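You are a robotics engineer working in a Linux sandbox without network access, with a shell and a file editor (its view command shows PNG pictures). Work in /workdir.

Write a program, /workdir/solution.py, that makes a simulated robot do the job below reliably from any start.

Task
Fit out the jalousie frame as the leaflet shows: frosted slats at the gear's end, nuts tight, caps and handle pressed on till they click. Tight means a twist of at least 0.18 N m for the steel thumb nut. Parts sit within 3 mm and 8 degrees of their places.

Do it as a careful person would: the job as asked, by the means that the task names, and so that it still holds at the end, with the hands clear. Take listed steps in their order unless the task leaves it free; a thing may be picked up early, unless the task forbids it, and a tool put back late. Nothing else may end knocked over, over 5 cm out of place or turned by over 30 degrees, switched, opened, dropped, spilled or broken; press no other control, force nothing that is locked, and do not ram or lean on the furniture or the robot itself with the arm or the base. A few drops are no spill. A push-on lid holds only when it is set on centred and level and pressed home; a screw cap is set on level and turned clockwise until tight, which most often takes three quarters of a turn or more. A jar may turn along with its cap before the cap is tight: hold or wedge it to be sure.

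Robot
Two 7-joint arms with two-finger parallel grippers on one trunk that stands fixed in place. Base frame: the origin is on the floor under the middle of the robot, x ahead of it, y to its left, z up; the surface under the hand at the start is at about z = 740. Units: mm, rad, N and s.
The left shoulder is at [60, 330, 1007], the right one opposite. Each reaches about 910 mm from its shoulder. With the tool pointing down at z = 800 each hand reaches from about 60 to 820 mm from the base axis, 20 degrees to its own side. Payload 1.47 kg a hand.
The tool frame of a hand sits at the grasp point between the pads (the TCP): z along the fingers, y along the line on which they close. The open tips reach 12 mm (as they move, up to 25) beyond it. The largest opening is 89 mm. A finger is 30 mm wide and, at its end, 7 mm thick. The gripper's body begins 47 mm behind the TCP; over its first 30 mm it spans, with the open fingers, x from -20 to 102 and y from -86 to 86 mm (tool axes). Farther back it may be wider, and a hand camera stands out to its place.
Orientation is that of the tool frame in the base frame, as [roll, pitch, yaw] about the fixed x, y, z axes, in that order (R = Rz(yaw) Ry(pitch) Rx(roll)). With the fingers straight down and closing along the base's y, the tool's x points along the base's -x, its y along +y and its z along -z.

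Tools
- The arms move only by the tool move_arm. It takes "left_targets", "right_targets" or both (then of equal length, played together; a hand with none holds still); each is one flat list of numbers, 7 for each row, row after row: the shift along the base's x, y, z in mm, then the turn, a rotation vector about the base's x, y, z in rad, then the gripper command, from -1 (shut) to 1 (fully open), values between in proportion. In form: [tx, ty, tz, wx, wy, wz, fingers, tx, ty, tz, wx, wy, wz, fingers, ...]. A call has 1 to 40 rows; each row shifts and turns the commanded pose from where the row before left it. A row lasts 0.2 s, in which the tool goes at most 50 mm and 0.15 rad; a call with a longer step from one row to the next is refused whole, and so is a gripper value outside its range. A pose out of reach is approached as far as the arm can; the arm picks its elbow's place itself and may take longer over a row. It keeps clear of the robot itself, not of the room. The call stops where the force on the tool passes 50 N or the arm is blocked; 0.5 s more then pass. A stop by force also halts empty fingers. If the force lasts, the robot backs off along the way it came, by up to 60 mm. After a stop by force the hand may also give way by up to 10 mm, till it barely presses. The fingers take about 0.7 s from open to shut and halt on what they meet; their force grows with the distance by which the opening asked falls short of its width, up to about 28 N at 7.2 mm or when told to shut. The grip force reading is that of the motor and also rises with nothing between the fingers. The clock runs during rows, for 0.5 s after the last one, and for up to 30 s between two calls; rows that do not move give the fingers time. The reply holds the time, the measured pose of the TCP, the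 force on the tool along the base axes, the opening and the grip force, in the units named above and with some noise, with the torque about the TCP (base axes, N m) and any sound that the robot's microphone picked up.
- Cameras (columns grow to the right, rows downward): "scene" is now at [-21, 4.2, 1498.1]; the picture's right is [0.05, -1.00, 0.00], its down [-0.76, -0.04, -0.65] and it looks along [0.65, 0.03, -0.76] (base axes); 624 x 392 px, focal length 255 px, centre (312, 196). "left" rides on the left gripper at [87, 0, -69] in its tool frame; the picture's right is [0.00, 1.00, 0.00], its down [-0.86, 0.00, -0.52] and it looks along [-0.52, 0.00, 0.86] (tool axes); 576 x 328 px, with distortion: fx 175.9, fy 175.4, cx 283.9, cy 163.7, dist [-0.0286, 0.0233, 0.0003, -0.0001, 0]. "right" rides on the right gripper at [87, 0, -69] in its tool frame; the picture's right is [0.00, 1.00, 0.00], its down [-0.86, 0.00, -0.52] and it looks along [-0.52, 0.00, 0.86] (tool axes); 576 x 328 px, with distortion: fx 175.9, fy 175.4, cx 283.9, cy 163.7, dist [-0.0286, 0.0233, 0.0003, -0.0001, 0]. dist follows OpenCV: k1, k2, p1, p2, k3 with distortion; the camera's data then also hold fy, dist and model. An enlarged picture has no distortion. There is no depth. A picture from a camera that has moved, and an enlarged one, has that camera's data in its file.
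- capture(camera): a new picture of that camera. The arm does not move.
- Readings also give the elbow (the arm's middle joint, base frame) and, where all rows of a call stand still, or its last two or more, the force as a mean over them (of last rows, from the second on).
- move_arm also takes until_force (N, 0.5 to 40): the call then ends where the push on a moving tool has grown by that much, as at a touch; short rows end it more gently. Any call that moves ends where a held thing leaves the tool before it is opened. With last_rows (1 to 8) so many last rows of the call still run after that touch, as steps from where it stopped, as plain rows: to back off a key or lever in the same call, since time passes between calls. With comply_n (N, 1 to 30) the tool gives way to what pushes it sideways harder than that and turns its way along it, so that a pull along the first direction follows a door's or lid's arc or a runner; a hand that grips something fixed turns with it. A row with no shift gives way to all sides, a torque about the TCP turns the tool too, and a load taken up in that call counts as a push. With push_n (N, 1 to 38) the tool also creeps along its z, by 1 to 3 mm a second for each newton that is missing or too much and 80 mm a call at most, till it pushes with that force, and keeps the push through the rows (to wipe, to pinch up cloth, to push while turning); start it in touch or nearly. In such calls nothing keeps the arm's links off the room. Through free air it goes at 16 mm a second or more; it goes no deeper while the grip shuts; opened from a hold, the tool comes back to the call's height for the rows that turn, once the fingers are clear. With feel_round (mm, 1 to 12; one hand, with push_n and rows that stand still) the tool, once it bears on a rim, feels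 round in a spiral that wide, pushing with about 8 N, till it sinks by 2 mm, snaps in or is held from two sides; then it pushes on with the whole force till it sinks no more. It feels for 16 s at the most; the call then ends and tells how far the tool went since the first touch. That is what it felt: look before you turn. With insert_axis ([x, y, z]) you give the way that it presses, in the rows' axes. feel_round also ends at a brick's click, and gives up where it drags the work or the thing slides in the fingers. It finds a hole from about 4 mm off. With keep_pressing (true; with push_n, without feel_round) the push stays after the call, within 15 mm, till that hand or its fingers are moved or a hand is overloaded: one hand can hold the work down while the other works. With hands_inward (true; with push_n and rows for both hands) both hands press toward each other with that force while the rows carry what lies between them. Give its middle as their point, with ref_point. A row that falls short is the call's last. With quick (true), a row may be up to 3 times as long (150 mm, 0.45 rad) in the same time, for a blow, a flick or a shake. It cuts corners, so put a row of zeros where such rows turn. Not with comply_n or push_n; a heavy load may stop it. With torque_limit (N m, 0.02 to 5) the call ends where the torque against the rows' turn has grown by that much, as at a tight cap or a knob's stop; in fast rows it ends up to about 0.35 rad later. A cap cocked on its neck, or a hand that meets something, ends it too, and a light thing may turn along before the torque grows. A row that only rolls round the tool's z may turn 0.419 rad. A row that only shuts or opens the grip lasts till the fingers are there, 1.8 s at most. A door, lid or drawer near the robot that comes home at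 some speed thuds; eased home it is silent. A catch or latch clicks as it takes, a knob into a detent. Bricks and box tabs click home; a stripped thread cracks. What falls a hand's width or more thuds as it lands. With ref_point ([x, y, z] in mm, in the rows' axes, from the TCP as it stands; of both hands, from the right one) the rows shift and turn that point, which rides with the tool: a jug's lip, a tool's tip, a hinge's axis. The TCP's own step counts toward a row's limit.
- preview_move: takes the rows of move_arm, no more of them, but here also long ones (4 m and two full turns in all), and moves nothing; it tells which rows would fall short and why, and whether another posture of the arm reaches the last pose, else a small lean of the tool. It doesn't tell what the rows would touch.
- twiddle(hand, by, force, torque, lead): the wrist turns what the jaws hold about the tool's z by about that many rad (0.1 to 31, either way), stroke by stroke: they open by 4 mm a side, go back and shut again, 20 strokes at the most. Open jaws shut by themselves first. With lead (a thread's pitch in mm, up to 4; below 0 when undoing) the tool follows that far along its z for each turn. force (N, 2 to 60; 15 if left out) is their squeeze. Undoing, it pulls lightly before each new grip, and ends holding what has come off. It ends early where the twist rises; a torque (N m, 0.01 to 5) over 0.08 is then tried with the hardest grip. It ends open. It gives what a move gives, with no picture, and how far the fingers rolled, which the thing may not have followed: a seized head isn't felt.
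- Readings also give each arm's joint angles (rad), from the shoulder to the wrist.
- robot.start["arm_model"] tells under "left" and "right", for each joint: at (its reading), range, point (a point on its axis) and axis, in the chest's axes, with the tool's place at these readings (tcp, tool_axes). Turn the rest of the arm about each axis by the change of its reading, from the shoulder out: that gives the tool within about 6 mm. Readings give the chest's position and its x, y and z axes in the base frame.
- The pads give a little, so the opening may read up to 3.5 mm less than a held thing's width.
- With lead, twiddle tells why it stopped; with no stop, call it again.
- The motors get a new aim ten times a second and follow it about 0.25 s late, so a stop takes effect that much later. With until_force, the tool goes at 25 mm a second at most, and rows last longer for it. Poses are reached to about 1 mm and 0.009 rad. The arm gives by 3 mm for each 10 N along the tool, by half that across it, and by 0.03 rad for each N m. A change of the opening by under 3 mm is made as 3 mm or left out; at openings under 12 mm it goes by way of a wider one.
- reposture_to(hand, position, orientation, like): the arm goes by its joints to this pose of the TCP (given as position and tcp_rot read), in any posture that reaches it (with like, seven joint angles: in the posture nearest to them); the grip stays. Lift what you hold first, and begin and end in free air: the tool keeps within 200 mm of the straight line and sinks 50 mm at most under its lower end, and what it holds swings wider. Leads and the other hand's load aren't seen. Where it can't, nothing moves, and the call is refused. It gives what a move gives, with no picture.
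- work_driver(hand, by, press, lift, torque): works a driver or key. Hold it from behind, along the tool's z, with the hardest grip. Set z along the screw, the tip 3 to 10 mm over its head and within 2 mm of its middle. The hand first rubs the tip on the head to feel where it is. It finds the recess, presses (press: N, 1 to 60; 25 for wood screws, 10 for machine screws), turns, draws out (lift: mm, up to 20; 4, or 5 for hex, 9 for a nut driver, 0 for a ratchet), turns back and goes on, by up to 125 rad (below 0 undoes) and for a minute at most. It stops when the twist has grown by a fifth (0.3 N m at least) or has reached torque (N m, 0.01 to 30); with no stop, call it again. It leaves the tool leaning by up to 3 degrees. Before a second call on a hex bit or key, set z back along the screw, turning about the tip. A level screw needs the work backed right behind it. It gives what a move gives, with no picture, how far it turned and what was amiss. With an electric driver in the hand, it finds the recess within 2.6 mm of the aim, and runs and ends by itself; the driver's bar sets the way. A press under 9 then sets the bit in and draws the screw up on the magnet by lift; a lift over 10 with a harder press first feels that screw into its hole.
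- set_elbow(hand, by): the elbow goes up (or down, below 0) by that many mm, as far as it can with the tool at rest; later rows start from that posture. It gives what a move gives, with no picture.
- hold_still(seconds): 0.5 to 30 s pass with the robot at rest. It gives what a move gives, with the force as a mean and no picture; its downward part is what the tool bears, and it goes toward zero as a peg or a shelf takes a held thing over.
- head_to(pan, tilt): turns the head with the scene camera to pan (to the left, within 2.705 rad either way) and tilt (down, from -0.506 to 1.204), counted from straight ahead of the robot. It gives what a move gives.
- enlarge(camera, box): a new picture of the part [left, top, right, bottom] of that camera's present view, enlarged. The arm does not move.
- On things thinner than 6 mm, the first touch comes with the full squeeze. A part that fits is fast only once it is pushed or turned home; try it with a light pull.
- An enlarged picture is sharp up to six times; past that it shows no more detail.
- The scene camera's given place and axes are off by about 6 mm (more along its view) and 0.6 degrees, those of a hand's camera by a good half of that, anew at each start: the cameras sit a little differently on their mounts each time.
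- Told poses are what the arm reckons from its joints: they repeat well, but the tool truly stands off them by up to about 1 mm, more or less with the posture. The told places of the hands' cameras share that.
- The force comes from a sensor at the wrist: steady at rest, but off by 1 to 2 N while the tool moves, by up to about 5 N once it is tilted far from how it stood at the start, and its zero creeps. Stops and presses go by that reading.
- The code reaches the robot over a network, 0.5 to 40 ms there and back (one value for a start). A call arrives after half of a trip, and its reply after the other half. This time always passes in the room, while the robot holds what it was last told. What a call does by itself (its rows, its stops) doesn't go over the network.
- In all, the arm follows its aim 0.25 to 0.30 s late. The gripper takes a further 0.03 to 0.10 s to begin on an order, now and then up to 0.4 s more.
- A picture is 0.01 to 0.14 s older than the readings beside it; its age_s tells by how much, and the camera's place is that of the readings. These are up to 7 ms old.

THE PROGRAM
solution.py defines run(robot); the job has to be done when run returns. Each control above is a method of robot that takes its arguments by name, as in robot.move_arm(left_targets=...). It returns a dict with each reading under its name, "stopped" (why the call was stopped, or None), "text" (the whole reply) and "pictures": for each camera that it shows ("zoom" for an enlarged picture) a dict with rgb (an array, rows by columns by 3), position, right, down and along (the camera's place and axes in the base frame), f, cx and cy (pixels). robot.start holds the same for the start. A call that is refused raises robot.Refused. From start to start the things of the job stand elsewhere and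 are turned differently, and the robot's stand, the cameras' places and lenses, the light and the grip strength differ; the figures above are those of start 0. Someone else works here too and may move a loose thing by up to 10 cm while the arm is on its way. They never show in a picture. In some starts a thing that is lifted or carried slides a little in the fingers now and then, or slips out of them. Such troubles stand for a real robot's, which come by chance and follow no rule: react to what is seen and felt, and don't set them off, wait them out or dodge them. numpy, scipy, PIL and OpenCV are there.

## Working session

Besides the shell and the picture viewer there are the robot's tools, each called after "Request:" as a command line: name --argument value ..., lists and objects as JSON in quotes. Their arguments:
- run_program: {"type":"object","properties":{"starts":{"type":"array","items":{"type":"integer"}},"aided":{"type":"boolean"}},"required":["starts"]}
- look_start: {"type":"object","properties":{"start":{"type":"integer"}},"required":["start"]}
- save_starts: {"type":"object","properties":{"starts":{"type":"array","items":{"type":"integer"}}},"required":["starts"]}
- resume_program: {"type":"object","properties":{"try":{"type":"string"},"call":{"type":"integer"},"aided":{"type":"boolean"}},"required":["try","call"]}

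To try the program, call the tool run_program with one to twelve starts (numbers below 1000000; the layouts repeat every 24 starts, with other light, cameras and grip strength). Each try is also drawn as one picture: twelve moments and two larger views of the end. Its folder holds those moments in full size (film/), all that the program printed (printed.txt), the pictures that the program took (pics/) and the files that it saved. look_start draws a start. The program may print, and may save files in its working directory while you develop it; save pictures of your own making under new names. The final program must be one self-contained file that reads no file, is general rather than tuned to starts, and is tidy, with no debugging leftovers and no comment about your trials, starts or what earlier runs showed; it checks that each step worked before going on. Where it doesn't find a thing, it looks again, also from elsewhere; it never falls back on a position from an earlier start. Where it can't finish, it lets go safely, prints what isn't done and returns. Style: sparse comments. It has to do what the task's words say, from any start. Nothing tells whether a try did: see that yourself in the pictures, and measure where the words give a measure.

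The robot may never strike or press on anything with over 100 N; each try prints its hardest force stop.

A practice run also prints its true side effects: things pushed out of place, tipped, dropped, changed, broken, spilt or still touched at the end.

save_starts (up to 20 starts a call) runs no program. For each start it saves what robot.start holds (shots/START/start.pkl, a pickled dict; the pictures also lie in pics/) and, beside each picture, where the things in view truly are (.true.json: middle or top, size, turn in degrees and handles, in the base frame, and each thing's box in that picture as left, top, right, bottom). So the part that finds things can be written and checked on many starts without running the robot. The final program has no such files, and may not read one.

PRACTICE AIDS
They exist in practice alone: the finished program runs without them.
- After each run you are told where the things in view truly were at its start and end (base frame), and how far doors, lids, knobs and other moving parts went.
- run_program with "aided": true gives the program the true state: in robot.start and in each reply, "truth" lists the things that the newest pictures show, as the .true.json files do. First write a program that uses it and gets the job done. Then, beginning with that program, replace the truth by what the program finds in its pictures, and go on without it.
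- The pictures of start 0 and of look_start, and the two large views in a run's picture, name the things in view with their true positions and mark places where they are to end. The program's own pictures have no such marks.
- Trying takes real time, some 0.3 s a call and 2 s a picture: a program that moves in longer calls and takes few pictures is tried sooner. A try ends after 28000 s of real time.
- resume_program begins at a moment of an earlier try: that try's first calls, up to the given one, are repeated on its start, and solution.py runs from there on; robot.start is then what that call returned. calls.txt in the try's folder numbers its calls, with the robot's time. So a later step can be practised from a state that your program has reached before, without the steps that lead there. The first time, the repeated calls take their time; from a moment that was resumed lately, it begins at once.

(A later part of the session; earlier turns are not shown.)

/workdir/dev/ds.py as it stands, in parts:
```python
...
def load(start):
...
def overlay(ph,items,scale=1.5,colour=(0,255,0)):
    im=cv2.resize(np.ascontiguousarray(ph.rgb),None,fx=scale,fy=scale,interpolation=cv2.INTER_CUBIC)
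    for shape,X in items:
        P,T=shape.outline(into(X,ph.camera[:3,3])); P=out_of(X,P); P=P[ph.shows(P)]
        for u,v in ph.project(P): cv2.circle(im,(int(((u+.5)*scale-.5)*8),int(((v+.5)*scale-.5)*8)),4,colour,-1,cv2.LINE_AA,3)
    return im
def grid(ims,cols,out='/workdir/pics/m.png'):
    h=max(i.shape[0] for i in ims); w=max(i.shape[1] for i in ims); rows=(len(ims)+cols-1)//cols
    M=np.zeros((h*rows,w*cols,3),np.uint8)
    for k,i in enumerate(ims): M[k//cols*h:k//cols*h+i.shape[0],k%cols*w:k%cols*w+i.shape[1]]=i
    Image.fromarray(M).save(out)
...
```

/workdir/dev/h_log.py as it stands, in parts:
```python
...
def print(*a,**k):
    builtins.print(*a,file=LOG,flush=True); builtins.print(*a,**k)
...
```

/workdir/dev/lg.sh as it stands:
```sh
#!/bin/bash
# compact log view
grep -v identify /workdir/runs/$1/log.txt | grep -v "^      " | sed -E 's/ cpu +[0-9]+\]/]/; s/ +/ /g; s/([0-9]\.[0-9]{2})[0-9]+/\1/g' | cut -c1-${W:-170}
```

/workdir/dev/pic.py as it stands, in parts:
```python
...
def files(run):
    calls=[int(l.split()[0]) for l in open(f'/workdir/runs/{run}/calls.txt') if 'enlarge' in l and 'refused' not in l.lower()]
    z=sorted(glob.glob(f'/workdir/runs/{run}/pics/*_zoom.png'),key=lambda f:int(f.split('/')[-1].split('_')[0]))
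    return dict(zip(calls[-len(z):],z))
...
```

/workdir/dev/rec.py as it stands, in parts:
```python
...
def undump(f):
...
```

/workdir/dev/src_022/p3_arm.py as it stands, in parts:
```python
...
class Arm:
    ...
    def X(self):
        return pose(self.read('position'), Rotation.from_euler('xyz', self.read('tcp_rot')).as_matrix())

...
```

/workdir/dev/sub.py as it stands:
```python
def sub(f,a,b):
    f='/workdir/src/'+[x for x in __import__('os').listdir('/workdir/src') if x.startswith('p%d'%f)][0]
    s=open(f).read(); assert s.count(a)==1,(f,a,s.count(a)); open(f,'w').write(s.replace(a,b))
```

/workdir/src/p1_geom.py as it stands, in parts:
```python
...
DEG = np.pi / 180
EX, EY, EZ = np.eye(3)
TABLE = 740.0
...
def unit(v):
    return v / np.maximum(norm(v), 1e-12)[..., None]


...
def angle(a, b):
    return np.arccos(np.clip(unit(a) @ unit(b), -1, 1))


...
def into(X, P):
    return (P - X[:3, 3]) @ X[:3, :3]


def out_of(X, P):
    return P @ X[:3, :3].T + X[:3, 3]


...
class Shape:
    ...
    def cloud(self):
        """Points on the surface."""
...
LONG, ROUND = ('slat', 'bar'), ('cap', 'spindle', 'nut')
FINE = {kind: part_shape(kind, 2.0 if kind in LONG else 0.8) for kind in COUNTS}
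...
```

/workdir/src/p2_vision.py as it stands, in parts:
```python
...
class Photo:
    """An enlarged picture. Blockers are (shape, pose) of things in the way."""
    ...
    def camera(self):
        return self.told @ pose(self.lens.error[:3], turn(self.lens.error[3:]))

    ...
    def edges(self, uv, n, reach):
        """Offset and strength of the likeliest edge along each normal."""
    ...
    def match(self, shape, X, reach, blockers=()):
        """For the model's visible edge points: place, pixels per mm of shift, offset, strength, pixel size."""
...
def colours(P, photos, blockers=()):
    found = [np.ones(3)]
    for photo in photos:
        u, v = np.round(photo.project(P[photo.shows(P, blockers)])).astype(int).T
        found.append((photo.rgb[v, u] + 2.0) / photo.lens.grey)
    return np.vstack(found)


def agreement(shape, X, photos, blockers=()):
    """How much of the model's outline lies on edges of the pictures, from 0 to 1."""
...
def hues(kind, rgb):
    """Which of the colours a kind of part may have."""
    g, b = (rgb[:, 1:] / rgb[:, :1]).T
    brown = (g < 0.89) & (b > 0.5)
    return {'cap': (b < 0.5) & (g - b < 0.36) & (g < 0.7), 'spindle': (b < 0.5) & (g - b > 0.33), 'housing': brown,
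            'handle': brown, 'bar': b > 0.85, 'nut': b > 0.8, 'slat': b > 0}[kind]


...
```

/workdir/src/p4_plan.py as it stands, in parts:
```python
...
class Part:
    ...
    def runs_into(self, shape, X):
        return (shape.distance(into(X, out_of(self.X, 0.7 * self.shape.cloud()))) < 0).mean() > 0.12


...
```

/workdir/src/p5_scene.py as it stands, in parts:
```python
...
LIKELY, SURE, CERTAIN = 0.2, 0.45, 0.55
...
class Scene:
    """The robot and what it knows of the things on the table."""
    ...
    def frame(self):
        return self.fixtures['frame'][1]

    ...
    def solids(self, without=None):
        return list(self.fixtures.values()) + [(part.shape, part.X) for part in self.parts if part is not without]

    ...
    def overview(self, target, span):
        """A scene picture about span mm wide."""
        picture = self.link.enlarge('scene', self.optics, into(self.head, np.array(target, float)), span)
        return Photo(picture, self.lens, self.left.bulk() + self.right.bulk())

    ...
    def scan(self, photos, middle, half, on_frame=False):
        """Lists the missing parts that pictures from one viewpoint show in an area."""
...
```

```bash
cd /workdir && dev/lg.sh 023_start64 | awk '/===== right nut -125/{f=1} f' | head -90
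```

```text
[1259.9 668] ===== right nut -125.0 -200.0
[1269.8 676] examine nut 0.57 [ 586.17 -440.59 751.08] [-0.21 0.32 -0.07] 76.0
[1269.8 676] plan nut right stage cost 2.9 leans 31/45 w 25 slack 18/11 [ 0. 0. 20.99] [ 0. 0. 11.] [ 503.97 -475.18 781.84] [ 0.5 -0.5 -0.71]
[1285.0 681] hover 0.25 [0.5 1.01 0.28] [ 0.12 -0.05 0.4 ]
Trying again: the nut has moved.
[1293.5 689] examine nut 0.66 [ 586.05 -440.48 751.15] [-0.12 0.11 0.07] 76.0
[1293.5 689] plan nut right stage cost 2.9 leans 31/45 w 25 slack 18/11 [ 0. 0. 20.99] [ 0. 0. 11.] [ 503.97 -475.18 781.84] [ 0.5 -0.5 -0.71]
[1302.7 694] hover 0.24 [0.64 0.56 0.27] [ 0.14 -0.06 0.07]
Trying again: the nut has moved.
[1307.0 711] survey 
[1317.6 718] examine nut 0.58 [ 586.32 -440.59 751.09] [ 0.28 -0.11 -0.06] 76.0
[1317.6 718] plan nut right stage cost 2.9 leans 31/45 w 25 slack 18/11 [ 0. 0. 20.99] [ 0. 0. 11.] [ 503.97 -475.18 781.84] [ 0.5 -0.5 -0.71]
[1331.3 723] hover 0.23 [0.14 0.6 0.22] [ 0.14 -0.05 0.23]
Trying again: the nut has moved.
[1339.1 731] examine nut 0.65 [ 585.99 -440.54 751.15] [-0.34 0.05 0.06] 76.0
[1339.1 731] plan nut right stage cost 2.9 leans 31/45 w 25 slack 18/11 [ 0. 0. 20.99] [ 0. 0. 11.] [ 503.97 -475.18 781.84] [ 0.5 -0.5 -0.71]
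[1348.9 736] hover 0.23 [0.62 0.33 0.16] [ 0.15 -0.06 0.26]
Trying again: the nut has moved.
[1353.9 753] survey 
[1364.1 760] examine nut 0.58 [ 586.44 -440.84 749.92] [ 0.46 -0.3 -1.23] 76.1
[1364.1 760] plan nut right stage cost 3.1 leans 26/50 w 25 slack 18/11 [-0. 0. 20.99] [ 0. 0. 11.] [ 503.1 -474.3 780.49] [ 0.54 -0.54 -0.64]
[1380.1 765] hover 0.33 [0.66 1.96 0.43] [-0.03 0.01 0.4 ]
[1388.4 769] grip 26.0 25 [-0.5 -0.51 -0.34] [-0.1 -0.2 -0.5]
[1392.4 772] < REFUSED reposture_to was refused: it found no way there; nothing moved
[1394.3 773] < REFUSED reposture_to was refused: it found no way there; nothing moved
[1399.3 778] held 0.77 [-0.42 0.3 3.01] 2.5 26.0
[1403.9 780] set down [-0.05 0.36 -0.05]
[1417.0 792] examine nut 0.65 [ 513.91 -485.69 756. ] [-0.56 -0.36 0.01] 0.0
[1417.0 792] plan nut right final cost 1.5 leans 0/0 w 25 slack 18/11 [ 0. 0. 20.99] [ 0. 0. 11.] [ 529.51 -125.67 813.3 ] [-0. -0. -1.]
[1424.2 797] hover 0.75 [-0.02 -0.11 0.17] [0.08 0.11 0. ]
[1429.9 801] grip 25.2 25 [-0.06 0.25 0.44] [0.2 0.1 0. ]
[1433.5 804] < move_arm {} | stopped in row 1 (right hand): the held thing left the tool; the commanded pose is now the measured one
Trying again: the nut has slipped.
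[1445.5 815] examine nut 0.63 [ 498.97 -465.02 751.15] [-14.28 20.56 -4.87] 76.0
[1445.5 815] plan nut right stage cost 2.9 leans 31/45 w 25 slack 18/11 [-0. 0. 20.99] [ 0. 0. 11.] [ 514.47 -470.83 781.84] [ 0. -0.71 -0.71]
[1462.2 820] hover 0.65 [0.97 0.08 0.02] [-0.32 -0.45 0.65]
[1469.3 824] grip 23.9 25 [0.03 0.58 0.19] [-0.2 -0.2 -0.7]
[1474.7 827] < move_arm {} | heard: thud, thud / stopped in row 7 (right hand): the held thing left the tool; the commanded pose is now the measured one
Trying again: the nut has slipped.
[1483.8 846] survey 
[1522.6 854] examine nut 0.1 [ 531.1 -664.33 749.71] [21.73 9.8 -2.89] 84.7
[1522.6 854] survey 
[1559.0 861] examine nut 0.38 [618.79 -99.11 772.52] [ -3.33 -21.33 -29.13] 90.0
[1559.0 861] survey 
[1595.2 868] examine nut 0.31 [ 652.38 -659.07 752.6 ] [31.05 4.94 0. ] 90.0
[1619.9 878] examine nut 0.25 [ 527.03 -138.83 771.16] [-4.96 18.73 -8.07] 76.0
[1634.5 887] examine nut 0.07 [ 802.57 -252.15 759.23] [-11.52 -14.44 -1.87] 80.0
[1658.7 897] examine nut 0.32 [ 185.18 -549.16 752.23] [-26.66 4.96 -4.4 ] 65.4
[1682.4 907] examine nut 0.42 [577.79 -16.77 830.94] [ -1. 7.27 -10.44] 84.5
[1682.4 907] plan nut right stage cost 8.0 leans 1/9 w 15 slack 18/11 [-7. 0. 20.08] [ 0. 0. -6.] [ 528.22 -493.61 768.43] [-0.14 0.08 -0.99]
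[1708.2 910] hover 0.09 [ 0.24 -1.87 -0.01] [-0.01 0.02 -2.21]
Trying again: the nut has moved.
[1713.7 916] examine nut 0.29 [551.85 19.93 840.5 ] [-25.94 36.7 9.56] 68.9
Trying again: the nut is not where it was.
[1722.3 932] survey 
[1758.9 939] examine nut 0.22 [ 737.59 -665.09 750.58] [ 0.82 7.27 -2.02] 85.4
[1758.9 939] survey 
[1795.3 947] examine nut 0.25 [ 705.84 -674.76 752.49] [ -6.25 -25.33 -0.11] 90.0
[1795.3 947] survey 
[1832.0 955] examine nut 0.33 [ 598.59 -222.32 767.78] [-39.97 -24.77 8.52] 87.5
[1859.5 965] examine nut 0.75 [ 609.34 -125.34 781.74] [17.25 6.53 5.89] 1.3
Trying again: the nut is not where it was.
[1867.9 981] survey 
[1908.9 988] examine nut 0.27 [ 270.7 -663.62 752.6 ] [-16.13 -12.33 -0. ] 90.0
[1908.9 988] survey 
[1946.6 995] examine nut 0.08 [ 734.3 -380.52 762.9 ] [3.81 0.94 0.1 ] 60.9
[1946.6 995] survey 
[1982.1 1001] examine nut 0.06 [ 585.5 -388.8 767.58] [ 9.68 -6.87 4.75] 118.9
[2000.2 1010] examine nut 0.17 [ 605.81 -221.37 760.7 ] [-1.31 0.12 -2.11] 58.2
[2034.2 1020] examine nut 0.51 [ 289.91 -370.19 755.41] [7.5 7.08 1.52] 82.6
[2060.5 1028] examine nut 0.52 [ 290.8 -371.47 754.01] [ 0.89 -1.28 -1.41] 76.8
[2060.5 1028] plan nut right stage cost 2.5 leans 37/40 w 25 slack 18/11 [ 0. 0. 20.99] [ 0. 0. 11.] [ 504.93 -476.13 783.08] [ 0.45 -0.45 -0.77]
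[2078.1 1033] hover 0.19 [ 1.86 -3.06 -0.51] [ 0.01 0. -1.37]
Trying again: the nut has moved.
[2092.1 1041] examine nut 0.51 [ 289.66 -371.82 749.47] [-1.14 -0.35 -4.54] 83.9
[2092.1 1041] plan nut right stage cost 3.5 leans 39/45 w 25 slack 18/11 [ 7. 0. 20.99] [ 0. 0. 11.] [ 500.47 -471.68 776.89] [ 0.5 -0.5 -0.71]
[2105.7 1046] hover 0.04 [-1.47 -0.83 0.1 ] [0.06 0.11 0.1 ]
Trying again: the nut has moved.
[2110.0 1063] survey 
[2148.5 1070] examine nut 0.07 [ 379.02 -664.41 751.15] [-16.41 4.47 -1.45] 76.0
[2148.5 1070] survey 
[2185.7 1078] examine nut 0.08 [ 357.82 -662.05 751.46] [-18.62 -4.99 -1.14] 88.7
[2185.7 1078] survey 
[2222.1 1085] examine nut 0.09 [ 645.35 -377.86 759.03] [ 9.61 1.58 -8.05] 85.9
[2240.3 1094] examine nut 0.18 [ 610.51 -248.06 773.2 ] [ 0.28 -0.83 6.06] 80.4
[2259.8 1103] examine nut 0.04 [ 709.89 -380.84 762.81] [3.75 9.06 1.69] 62.0
[2284.6 1113] examine nut 0.33 [ 182.89 -461.14 756.37] [-18.25 -23.89 -1.49] 92.4
[2307.2 1123] examine nut 0.41 [573.77 -27.77 843.44] [-9.8 12.03 18.45] 88.2
[2307.2 1123] plan nut right stage cost 3.4 leans 38/50 w 25 slack 18/11 [ 0. 0. 20.99] [ 0. 0. 11.] [ 514.47 -469.59 780.49] [ 0. -0.77 -0.64]
[2321.4 1126] hover 0.35 [ 0. -0.92 0. ] [-0. 0.14 3.38]
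```

```bash
cd /workdir && cat dev/pic.py; ls runs/023_start72/pics | sed -n '1,3p'; cd dev; cat > t_v.py <<'E'
from rec import *
def pic(run,n):
    f=sorted(glob.glob(f'/workdir/runs/{run}/pics/*.png')); 
    c=[x for x in f if 'zoom' in x]
    return c
job,ph,d=undump('/workdir/runs/023_start72/d0975_examine_nut.pkl'); a=[overlay(p,[(FINE['nut'],d['X'])],1) for p in ph]
job,ph,d=undump('/workdir/runs/023_start72/d0688_examine_nut.pkl'); a+=[overlay(p,[(FINE['nut'],d['X'])],1) for p in ph]
job,ph,d=undump('/workdir/runs/023_start72/d0675_examine_nut.pkl'); a+=[overlay(p,[(FINE['nut'],d['X'])],1) for p in ph]
grid(a,2)
E
python3 t_v.py; sed -n '975,981p' ../runs/023_start72/calls.txt | cut -c1-150
```

```text
import sys,glob,json
sys.path.insert(0,'/workdir/dev')
def files(run):
    calls=[int(l.split()[0]) for l in open(f'/workdir/runs/{run}/calls.txt') if 'enlarge' in l and 'refused' not in l.lower()]
    z=sorted(glob.glob(f'/workdir/runs/{run}/pics/*_zoom.png'),key=lambda f:int(f.split('/')[-1].split('_')[0]))
    return dict(zip(calls[-len(z):],z))
if __name__=='__main__':
    from mont import mont
    m=files(sys.argv[1]); fs=[m[min(m,key=lambda c:abs(c-int(a)))] for a in sys.argv[3:]]
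    print(len(m),[f.split('/')[-1] for f in fs]); mont(fs,'/workdir/pics/m.png',int(sys.argv[2]))
000_left.json
000_left.png
000_right.json
975 2041.0 s enlarge
976 2050.9 s move_arm
977 2054.0 s reposture_to
978 2055.1 s move_arm
979 2056.1 s hold_still
980 2056.1 s enlarge
981 2057.2 s move_arm
```

View /workdir/pics/m.png

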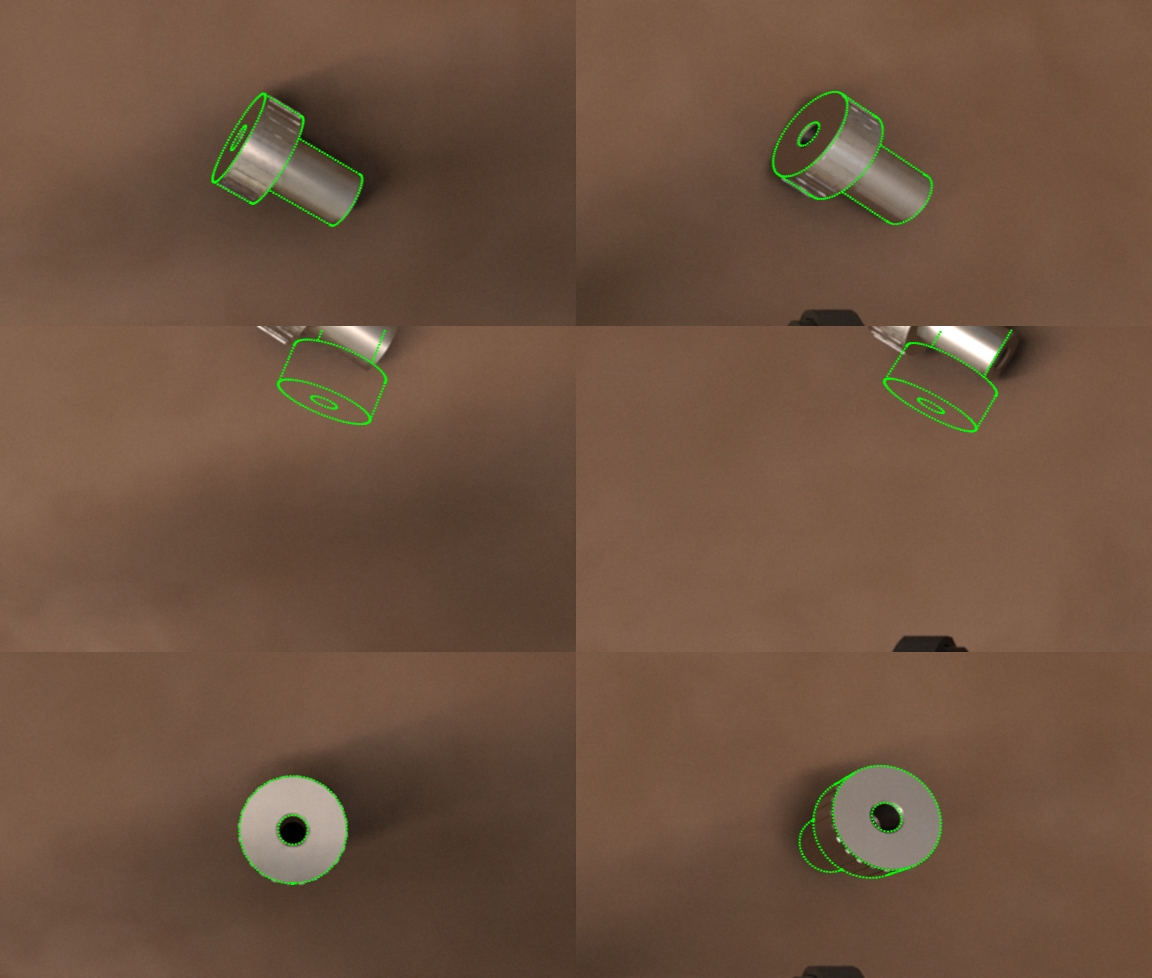

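```bash
cd /workdir && python3 dev/pic.py 023_start72 2 980 696 700 704; grep identify runs/023_start72/log.txt | awk '$3>=705 && $3<=720 || $2>=705 && $2<=712' | sed -E 's/ cpu +[0-9]+\]/]/; s/ +/ /g; s/([0-9]\.[0-9]{2})[0-9]+/\1/g' | awk '$5>0.25' | head -40
```

```text
306 ['1044_zoom.png', '751_zoom.png', '755_zoom.png', '759_zoom.png']
[1262.9 705] identify nut 0.41 0.41 [ 594.3 -506.12 751.15] 76 False False
[1262.9 705] identify nut 0.37 0.37 [ 587.97 -498.47 751.15] 76 False True
[1262.9 705] identify nut 0.42 0.42 [ 485.05 -667.81 752.6 ] 90 False False
[1262.9 705] identify nut 0.42 0.42 [ 485.02 -667.77 752.6 ] 90 False True
[1262.9 705] identify nut 0.44 0.44 [ 285.53 -651.33 752.6 ] 90 False False
[1262.9 705] identify nut 0.34 0.34 [ 491.03 -187.95 761.41] 102 False False
[1262.9 705] identify nut 0.4 0.4 [ 504.6 -348.83 762.93] 61 False False
[1262.9 705] identify nut 0.35 0.35 [ 604.94 -654.56 752.6 ] 90 False False
[1262.9 705] identify nut 0.41 0.41 [ 594.3 -506.12 751.15] 76 False False
[1262.9 705] identify nut 0.45 0.45 [ 841.98 -108.11 752.6 ] 90 False False
[1262.9 705] identify nut 0.44 0.44 [601.46 -65.03 801.69] 90 False False
[1262.9 705] identify nut 0.43 0.43 [ 272.04 -656.61 752.6 ] 90 False False
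[1262.9 705] identify nut 0.38 0.38 [ 735.19 -159.38 758.98] 106 False False
[1262.9 705] identify nut 0.44 0.44 [ 586.94 -651.17 752.6 ] 90 False False
[1262.9 705] identify nut 0.43 0.43 [ 365.59 -663.61 752.6 ] 90 False False
[1262.9 705] identify nut 0.45 0.45 [ 279.7 -662.72 752.6 ] 90 False False
[1262.9 705] identify nut 0.45 0.45 [ 566.95 -170.14 766.4 ] 106 False False
[1262.9 705] identify nut 0.4 0.4 [ 711.01 -667.27 752.6 ] 90 False False
[1292.6 711] identify nut 0.41 0.41 [ 594.3 -506.12 751.15] 76 False False
[1292.6 711] identify nut 0.37 0.37 [ 587.97 -498.47 751.15] 76 False True
[1292.6 711] identify nut 0.42 0.42 [ 485.05 -667.81 752.6 ] 90 False False
[1292.6 711] identify nut 0.42 0.42 [ 485.02 -667.77 752.6 ] 90 False True
[1292.6 711] identify nut 0.44 0.44 [ 285.53 -651.33 752.6 ] 90 False False
[1292.6 711] identify nut 0.34 0.34 [ 491.03 -187.95 761.41] 102 False False
[1292.6 711] identify nut 0.4 0.4 [ 504.6 -348.83 762.93] 61 False False
[1292.6 711] identify nut 0.35 0.35 [ 604.94 -654.56 752.6 ] 90 False False
[1292.6 711] identify nut 0.41 0.41 [ 594.3 -506.12 751.15] 76 False False
[1292.6 711] identify nut 0.45 0.45 [ 841.98 -108.11 752.6 ] 90 False False
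[1292.6 711] identify nut 0.44 0.44 [601.46 -65.03 801.69] 90 False False
[1292.6 711] identify nut 0.43 0.43 [ 272.04 -656.61 752.6 ] 90 False False
[1292.6 711] identify nut 0.38 0.38 [ 735.19 -159.38 758.98] 106 False False
[1292.6 711] identify nut 0.44 0.44 [ 586.94 -651.17 752.6 ] 90 False False
[1292.6 711] identify nut 0.43 0.43 [ 365.59 -663.61 752.6 ] 90 False False
[1292.6 711] identify nut 0.45 0.45 [ 279.7 -662.72 752.6 ] 90 False False
[1292.6 711] identify nut 0.45 0.23 [ 566.95 -170.14 766.4 ] 106 False False
[1292.6 711] identify nut 0.4 0.4 [ 711.01 -667.27 752.6 ] 90 False False
```

View /workdir/pics/m.png

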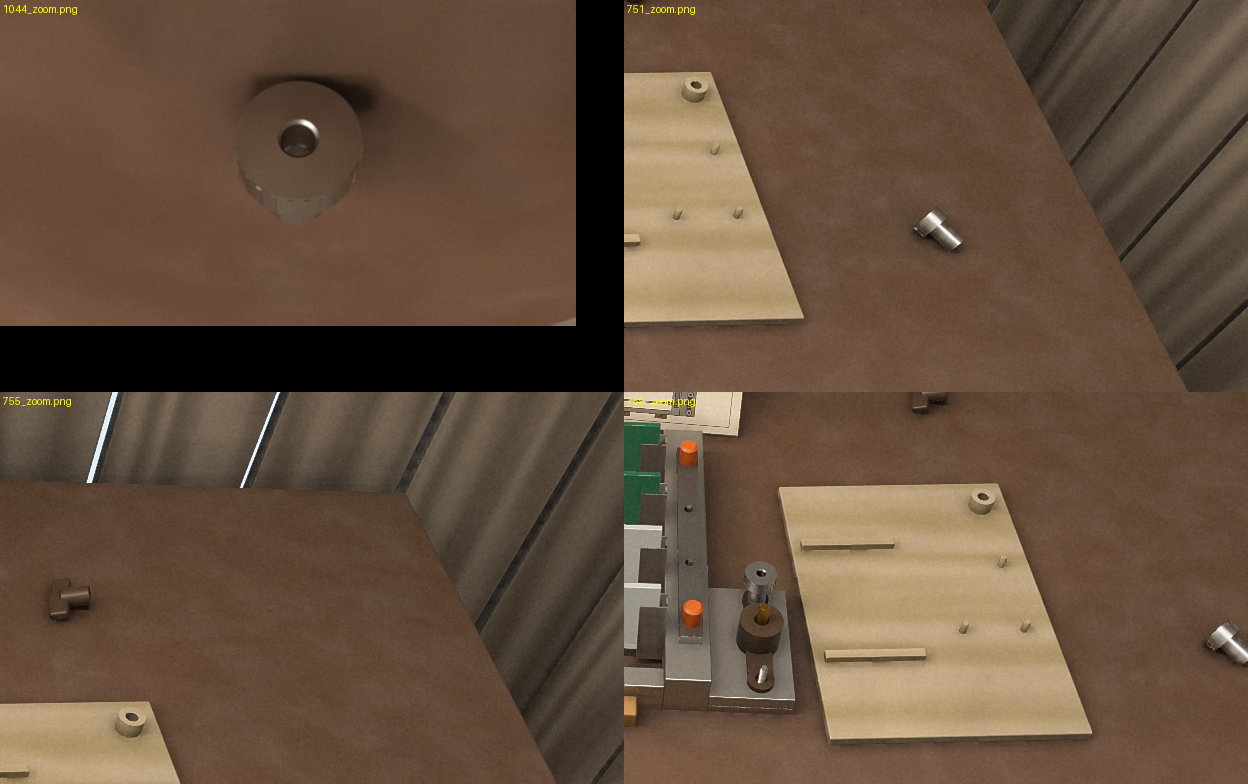

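```bash
cd /workdir/dev && cat >> rec.py <<'E'
import pic as _pic
def photo_of(run,call,job,lens):
    f=_pic.files(run)[call]; j=json.load(open(f[:-4]+'.json')); j['rgb']=np.array(Image.open(f).convert('RGB'))
    return Photo(j,lens,[])
def surveys(run):
    """(call, job, tiles) for each survey of a run"""
    calls=[(int(l.split()[0]),l.split()[3]) for l in open(f'/workdir/runs/{run}/calls.txt') if l.split()[0].isdigit() and len(l.split())>3]
    groups,cur=[],[]
    for n,c in calls:
        if c=='enlarge': cur.append(n)
        else:
            if len(cur)>=12: groups.append(cur)
            cur=[]
    dumps=sorted(glob.glob(f'/workdir/runs/{run}/d*.pkl')); num=lambda f:int(f.split('/')[-1][1:5])
    lens=[undump(f)[1][0].lens for f in dumps if 'held_slat' in f][0]
    for g in groups:
        before=[f for f in dumps if num(f)<g[0]]
        job=undump(before[-1] if before else dumps[0])[0]; job.lens=lens
        if not before: job.parts=[]
        tiles=[photo_of(run,n,job,lens) for n in g]
        yield g[-1],job,tiles
E
cat > t_worst.py <<'E'
from rec import *
def both(shape,X,photos,blockers=()):
    D=np.arange(8)*np.pi/8; D=np.c_[np.cos(D),np.sin(D)]
    tot,cnt=0,10; A=np.zeros(8);B=np.zeros(8); per=[]
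    for photo in photos:
        f=photo.match(shape,X,0.6,blockers)
        if f:
            P,pull,o,s,px=f; w=s*np.exp(-0.5*(o/max(1.,.45/px))**2); n=unit((pull@photo.camera[:3,:3])[:,:2]); k=(n@D.T)**4
            per.append(((w@k)/(k.sum(0)+2)).min()); tot+=w.sum(); cnt+=len(w)
    return tot/cnt,np.mean(per) if per else 0
if __name__=='__main__':
  out={}
  for run in sorted(glob.glob('/workdir/runs/02[1-3]_*')):
    log=[l for l in open(run+'/log.txt') if 'identify' not in l and not l.startswith('      ')]
    for f in sorted(glob.glob(run+'/d*_examine_*.pkl')):
        job,ph,d=undump(f); k=d['kind']
        if k in LONG: continue
        a,w=both(FINE[k],d['X'],ph,job.solids(job.parts[d['part']]))
        sh=hues(k,colours(out_of(d['X'],0.8*FINE[k].cloud()),ph,job.solids(job.parts[d['part']]))).mean()
        out.setdefault(k,[]).append((w,a,sh,f[14:17]+'/'+f.split('start')[1][:8],d['X'][:3,3].round(),round(angle(d['X'][:3,2],EZ)/DEG)))
  for k,v in out.items():
    v.sort(key=lambda r:r[0]); print(k,len(v),'worst quartiles',np.percentile([r[0] for r in v],[25,50,75]))
    for r in [r for r in v if 0.2<r[0]<(0.5 if k=='nut' else 0.42) or r[0]<=.2 and r[1]>.45]: print('   %.2f a%.2f c%.2f'%r[:3],*r[3:])
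E
OMP_NUM_THREADS=1 timeout 570 python3 t_worst.py
```

```text
housing 40 worst quartiles [0.07 0.11 0.48]
   0.20 a0.26 c0.88 021/48/d0119 [ 794. -237.  754.] 0
   0.21 a0.25 c0.89 021/48/d0856 [ 794. -237.  754.] 0
   0.25 a0.31 c0.92 021/48/d0706 [ 795. -237.  756.] 7
   0.27 a0.31 c0.88 021/48/d0799 [ 795. -237.  755.] 6
   0.31 a0.37 c0.89 021/48/d0062 [ 795. -237.  756.] 8
cap 89 worst quartiles [0.7  0.75 0.8 ]
   0.28 a0.39 c0.00 023/60/d0417 [558. -69. 797.] 92
spindle 15 worst quartiles [0.46 0.63 0.71]
   0.32 a0.42 c0.78 021/52/d0081 [ 613. -275.  753.] 95
   0.40 a0.50 c0.88 021/52/d0457 [ 613. -284.  753.] 87
   0.40 a0.46 c0.95 023/53/d0702 [ 495. -484.  749.] 90
   0.42 a0.46 c0.97 023/53/d0672 [ 872. -402.  749.] 90
handle 46 worst quartiles [0.47 0.56 0.61]
   0.17 a0.47 c0.85 023/60/d0959 [ 569. -122.  803.] 0
   0.27 a0.47 c0.91 023/60/d0965 [ 569. -125.  809.] 1
nut 151 worst quartiles [0.1  0.44 0.56]
   0.07 a0.60 c1.00 023/72/d0928 [ 610. -125.  781.] 0
   0.18 a0.47 c0.85 022/52/d0322 [886.  92. 756.] 89
   0.21 a0.34 c0.66 023/72/d0743 [518. -39. 793.] 90
   0.21 a0.51 c0.92 023/72/d0839 [780. -44. 796.] 96
   0.23 a0.28 c0.66 023/60/d0817 [ 564. -188.  759.] 79
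   0.25 a0.46 c0.94 023/53/d0120 [ 532. -142.  774.] 88
   0.25 a0.56 c1.00 023/72/d0734 [ 611. -125.  779.] 7
   0.35 a0.48 c0.82 023/53/d0963 [ 493. -482.  756.] 0
   0.42 a0.51 c0.74 023/64/d1020 [ 290. -370.  755.] 83
   0.43 a0.52 c0.79 023/64/d1028 [ 291. -371.  754.] 77
   0.44 a0.51 c0.80 023/64/d1041 [ 290. -372.  749.] 84
   0.44 a0.52 c0.84 023/60/d0764 [ 692. -452.  751.] 76
   0.45 a0.50 c0.84 023/53/d0499 [ 671. -457.  751.] 76
   0.47 a0.52 c0.79 022/50/d0057 [ 637. -330.  760.] 76
   0.47 a0.53 c0.84 023/60/d0066 [ 692. -451.  751.] 76
   0.47 a0.53 c0.81 023/64/d1181 [ 290. -373.  756.] 73
   0.48 a0.53 c0.78 023/64/d0074 [ 586. -441.  751.] 76
   0.48 a0.54 c0.82 023/53/d0835 [ 671. -457.  751.] 76
   0.48 a0.60 c0.81 022/52/d0066 [ 642. -515.  751.] 76
   0.49 a0.53 c0.81 023/72/d1017 [ 594. -506.  751.] 76
   0.50 a0.57 c0.78 023/64/d0676 [ 586. -441.  751.] 76
   0.50 a0.55 c0.79 023/72/d1101 [ 594. -506.  751.] 76
```

```bash
cd /workdir/dev && python3 - <<'E'
from sub import sub
sub(2,'''def agreement(shape, X, photos, blockers=()):
    """How much of the model's outline lies on edges of the pictures, from 0 to 1."""
    total, count = 0.0, 10
    for photo in photos:
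        found = photo.match(shape, X, 0.6, blockers)
        if found:
            _, _, offset, strength, pixel = found
            total += (strength * np.exp(-0.5 * (offset / max(1.0, 0.45 / pixel)) ** 2)).sum()
            count += len(offset)
    return total / count
''','''def agreement(shape, X, photos, blockers=(), all_round=False):
    """How much of the model's outline lies on edges of the pictures, from 0 to 1.

    With all_round, edges of every direction have to agree.
    """
    total, count, worst = 0.0, 10, []
    for photo in photos:
        found = photo.match(shape, X, 0.6, blockers)
        if found:
            _, pull, offset, strength, pixel = found
            hits = strength * np.exp(-0.5 * (offset / max(1.0, 0.45 / pixel)) ** 2)
            total, count = total + hits.sum(), count + len(hits)
            bins = np.cos(np.arctan2(*(pull @ photo.camera[:3, :2]).T)[:, None] - np.arange(8) * np.pi / 8) ** 4
            worst.append((hits @ bins / (bins.sum(0) + 2)).min())
    return min(total / count, 1.3 * np.mean(worst)) if all_round and worst else total / count
''')
sub(2,'''    score = agreement(FINE[kind], X, photos, blockers) * min(1.35 if kind == 'spindle' else 1, 0.1 + 1.8 * share)
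''','''    score = agreement(FINE[kind], X, photos, blockers, kind not in LONG)
    # Bright metal mirrors the table, which hides its colour and some of its edges.
    score *= min(1.35 if kind == 'spindle' else 1, (0.5 if kind == 'nut' else 0.1) + 1.8 * share)
''')
sub(5,"""        tiles = [self.overview([x, y, TABLE], 520) for x in (340, 620, 900) for y in (-500, -165, 170, 505)]
        middle, half = np.array([645, 0, TABLE]), np.array([405, 665])
""","""        middle, half = out_of(self.frame, BENCH_MIDDLE), BENCH_HALF
        tiles = [self.overview(middle + [x, y, 0], 520) for x in (-290, -10, 270) for y in (-500, -165, 170, 505)]
""")
sub(5,"""# Where a rack""","""# The part of the table that is searched, seen from the frame.
BENCH_MIDDLE, BENCH_HALF = np.array([-15.0, -20, 0]), np.array([410, 680])
# Where a rack""")
sub(5,"""        absurd = X[0, 3] < 200 or abs(X[1, 3]) > 700 or any(part.runs_into(*f) for f in self.fixtures.values())
        if part.score > LIKELY and not beaten and not absurd:
""","""        if part.score > LIKELY and not beaten and self.possible(part, self.fixtures.values()):
""")
sub(5,"""    def identify(self""","""    def possible(self, part, solids):
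        on_bench = (np.abs(into(self.frame, part.place) - BENCH_MIDDLE)[:2] < BENCH_HALF + 15).all()
        return on_bench and not any(part.runs_into(*solid) for solid in solids)

    def identify(self""")
sub(5,"""or any(Part(kind, X).runs_into(*solid) for solid in others)""","""or not self.possible(Part(kind, X), others)""")
E
cat > t_sv.py <<'E'
from rec import *
run=sys.argv[1]; want=list(map(int,sys.argv[2].split(','))) if len(sys.argv)>2 else None
def note(self,*a):
    if a[0]=='  identify' and a[2]>float(os.environ.get('MIN',0.27)) and a[1] not in LONG: seen[(a[1],*np.round(a[4][:2]/6))]='%s %.2f (%.0f,%.0f,%.0f)t%d'%(a[1],a[2],*a[4],a[5])
Scene.note=note
for n,job,tiles in surveys(run):
    if want and n not in want: print('skip',n); continue
    seen={}; t=time.time(); job.parts=[p for p in job.parts if p.fitted or p.kind not in sys.argv[3:]]
    job.scan(tiles,out_of(job.frame,BENCH_MIDDLE),BENCH_HALF)
    print(run,n,'%.0fs'%(time.time()-t),'; '.join(sorted(seen.values(),reverse=True)[:14]),flush=True)
E
(OMP_NUM_THREADS=1 timeout 560 python3 t_sv.py 023_start72 705 nut > /tmp/a.txt 2>&1 &  OMP_NUM_THREADS=1 timeout 560 python3 t_sv.py 023_start64 846 nut > /tmp/b.txt 2>&1; wait); cat /tmp/a.txt /tmp/b.txt | tr '\n' ' '
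cat > t_v.py <<'E'
from rec import *
a=[]
for f in sys.argv[1:]:
    job,ph,d=undump(glob.glob('/workdir/runs/'+f+'*')[0]); a+=[overlay(p,[(FINE[d['kind']],d['Y' if 'Y' in d else 'X'])],1) for p in ph]
grid(a,2)
E
python3 t_v.py 023_start60/d0959 023_start60/d0965 023_start53/d0963; ../dev/lg.sh 023_start60 | awk '/===== right handle/{f=1} f' | tail -22
```

```text
skip 51 023_start72 705 10s nut 0.45 (842,-108,753)t90; nut 0.41 (594,-506,751)t76; nut 0.36 (491,-188,761)t101; nut 0.33 (733,-170,761)t107; nut 0.29 (568,-181,769)t105 skip 759 skip 872 skip 944 skip 1010 skip 1052 skip 1094 skip 51 skip 711 skip 753 023_start64 846 15s nut 0.41 (614,-209,761)t105; nut 0.39 (737,-206,769)t104; nut 0.37 (631,-206,769)t105; nut 0.33 (784,-372,765)t54; nut 0.33 (563,-209,761)t105; nut 0.31 (554,-370,761)t118; nut 0.31 (280,-381,751)t76; nut 0.29 (791,-208,762)t105 skip 932 skip 981 skip 1063 skip 1158 [1919.5 936] grip 48.0 48 [0.7 0.89 2.46] [-3.8 -0.8 5.1]
[1924.2 939] < REFUSED reposture_to was refused: it found no way there; nothing moved
[1926.5 940] < REFUSED reposture_to was refused: it found no way there; nothing moved
[1932.1 945] held 0.51 [ 0.2 0.41 -0.9 ] 0.8 48.0
[1938.5 947] down 0 [-0.16 0.42 0. ] [ 0.68 -0.03 3.19] [-5.2 -0.1 0.8] 48.0
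[1943.3 952] check 0.52 [-0.02 0.1 4.53] [ 0.06 -0.36 -1.1 ]
[1951.4 959] examine handle 0.47 [ 569.02 -121.64 803.13] [-1.34 3.85 -5.04] 0.4
[1965.2 965] examine handle 0.47 [ 569.41 -125.22 808.86] [ 0.39 -3.58 5.73] 0.7
[1965.2 965] plan handle right final cost 1.8 leans 1/0 w 48 slack 18/11 [ 0. 0. 19.02] [0. 0. 8.5] [ 569.84 -125.87 832.49] [ 0. -0. -1.]
[1973.8 968] hover 0.62 [ 2.15 -0.45 -0.06] [-0.08 -0.06 -0.66]
[1979.7 972] grip 48.0 48 [-0.25 -0.44 0.88] [-0.6 -0.9 1.5]
[1988.1 979] held 0.56 [-0.36 0.16 -0.82] 1.4 48.0
[1992.5 981] down 0 [-0.39 -0.05 0. ] [-0.02 0.58 15.7 ] [-0.6 -1.2 1.8] 48.0
[1994.3 982] down 1 [-0.39 -0.05 0. ] [ 0.52 0.84 15.7 ] [-1. -1.1 2. ] 48.0
[1997.6 983] < move_arm {'push_n': 8, 'feel_round': 3} | the right tool went since the first touch: [1.6, -0.5, -12.8] / stopped in row 2 (right hand): it sank and bears 
[1997.6 983] down 2 [-0.39 -0.05 0. ] [2.36 0.57 2.6 ] [-0.5 -1.2 1.1] 48.0
[2002.3 988] check 0.56 [0.11 0.35 0.75] [ 0.4 -0.26 -0.29]
[2008.0 991] press [ 0. 0. -1.] [0.97 0.26 0. ] 481.07
[2018.0 998] < move_arm {} | heard: snap
[2018.0 998] push 6 [ 3.42 1.9 16.6 ] 9.5 [-5.2 -1.8 25.2]
[2024.2 1004] check 0.54 [-0.1 0.48 0.3 ] [ 0.35 -0.31 0.1 ]
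The jalousie is fitted out.
```

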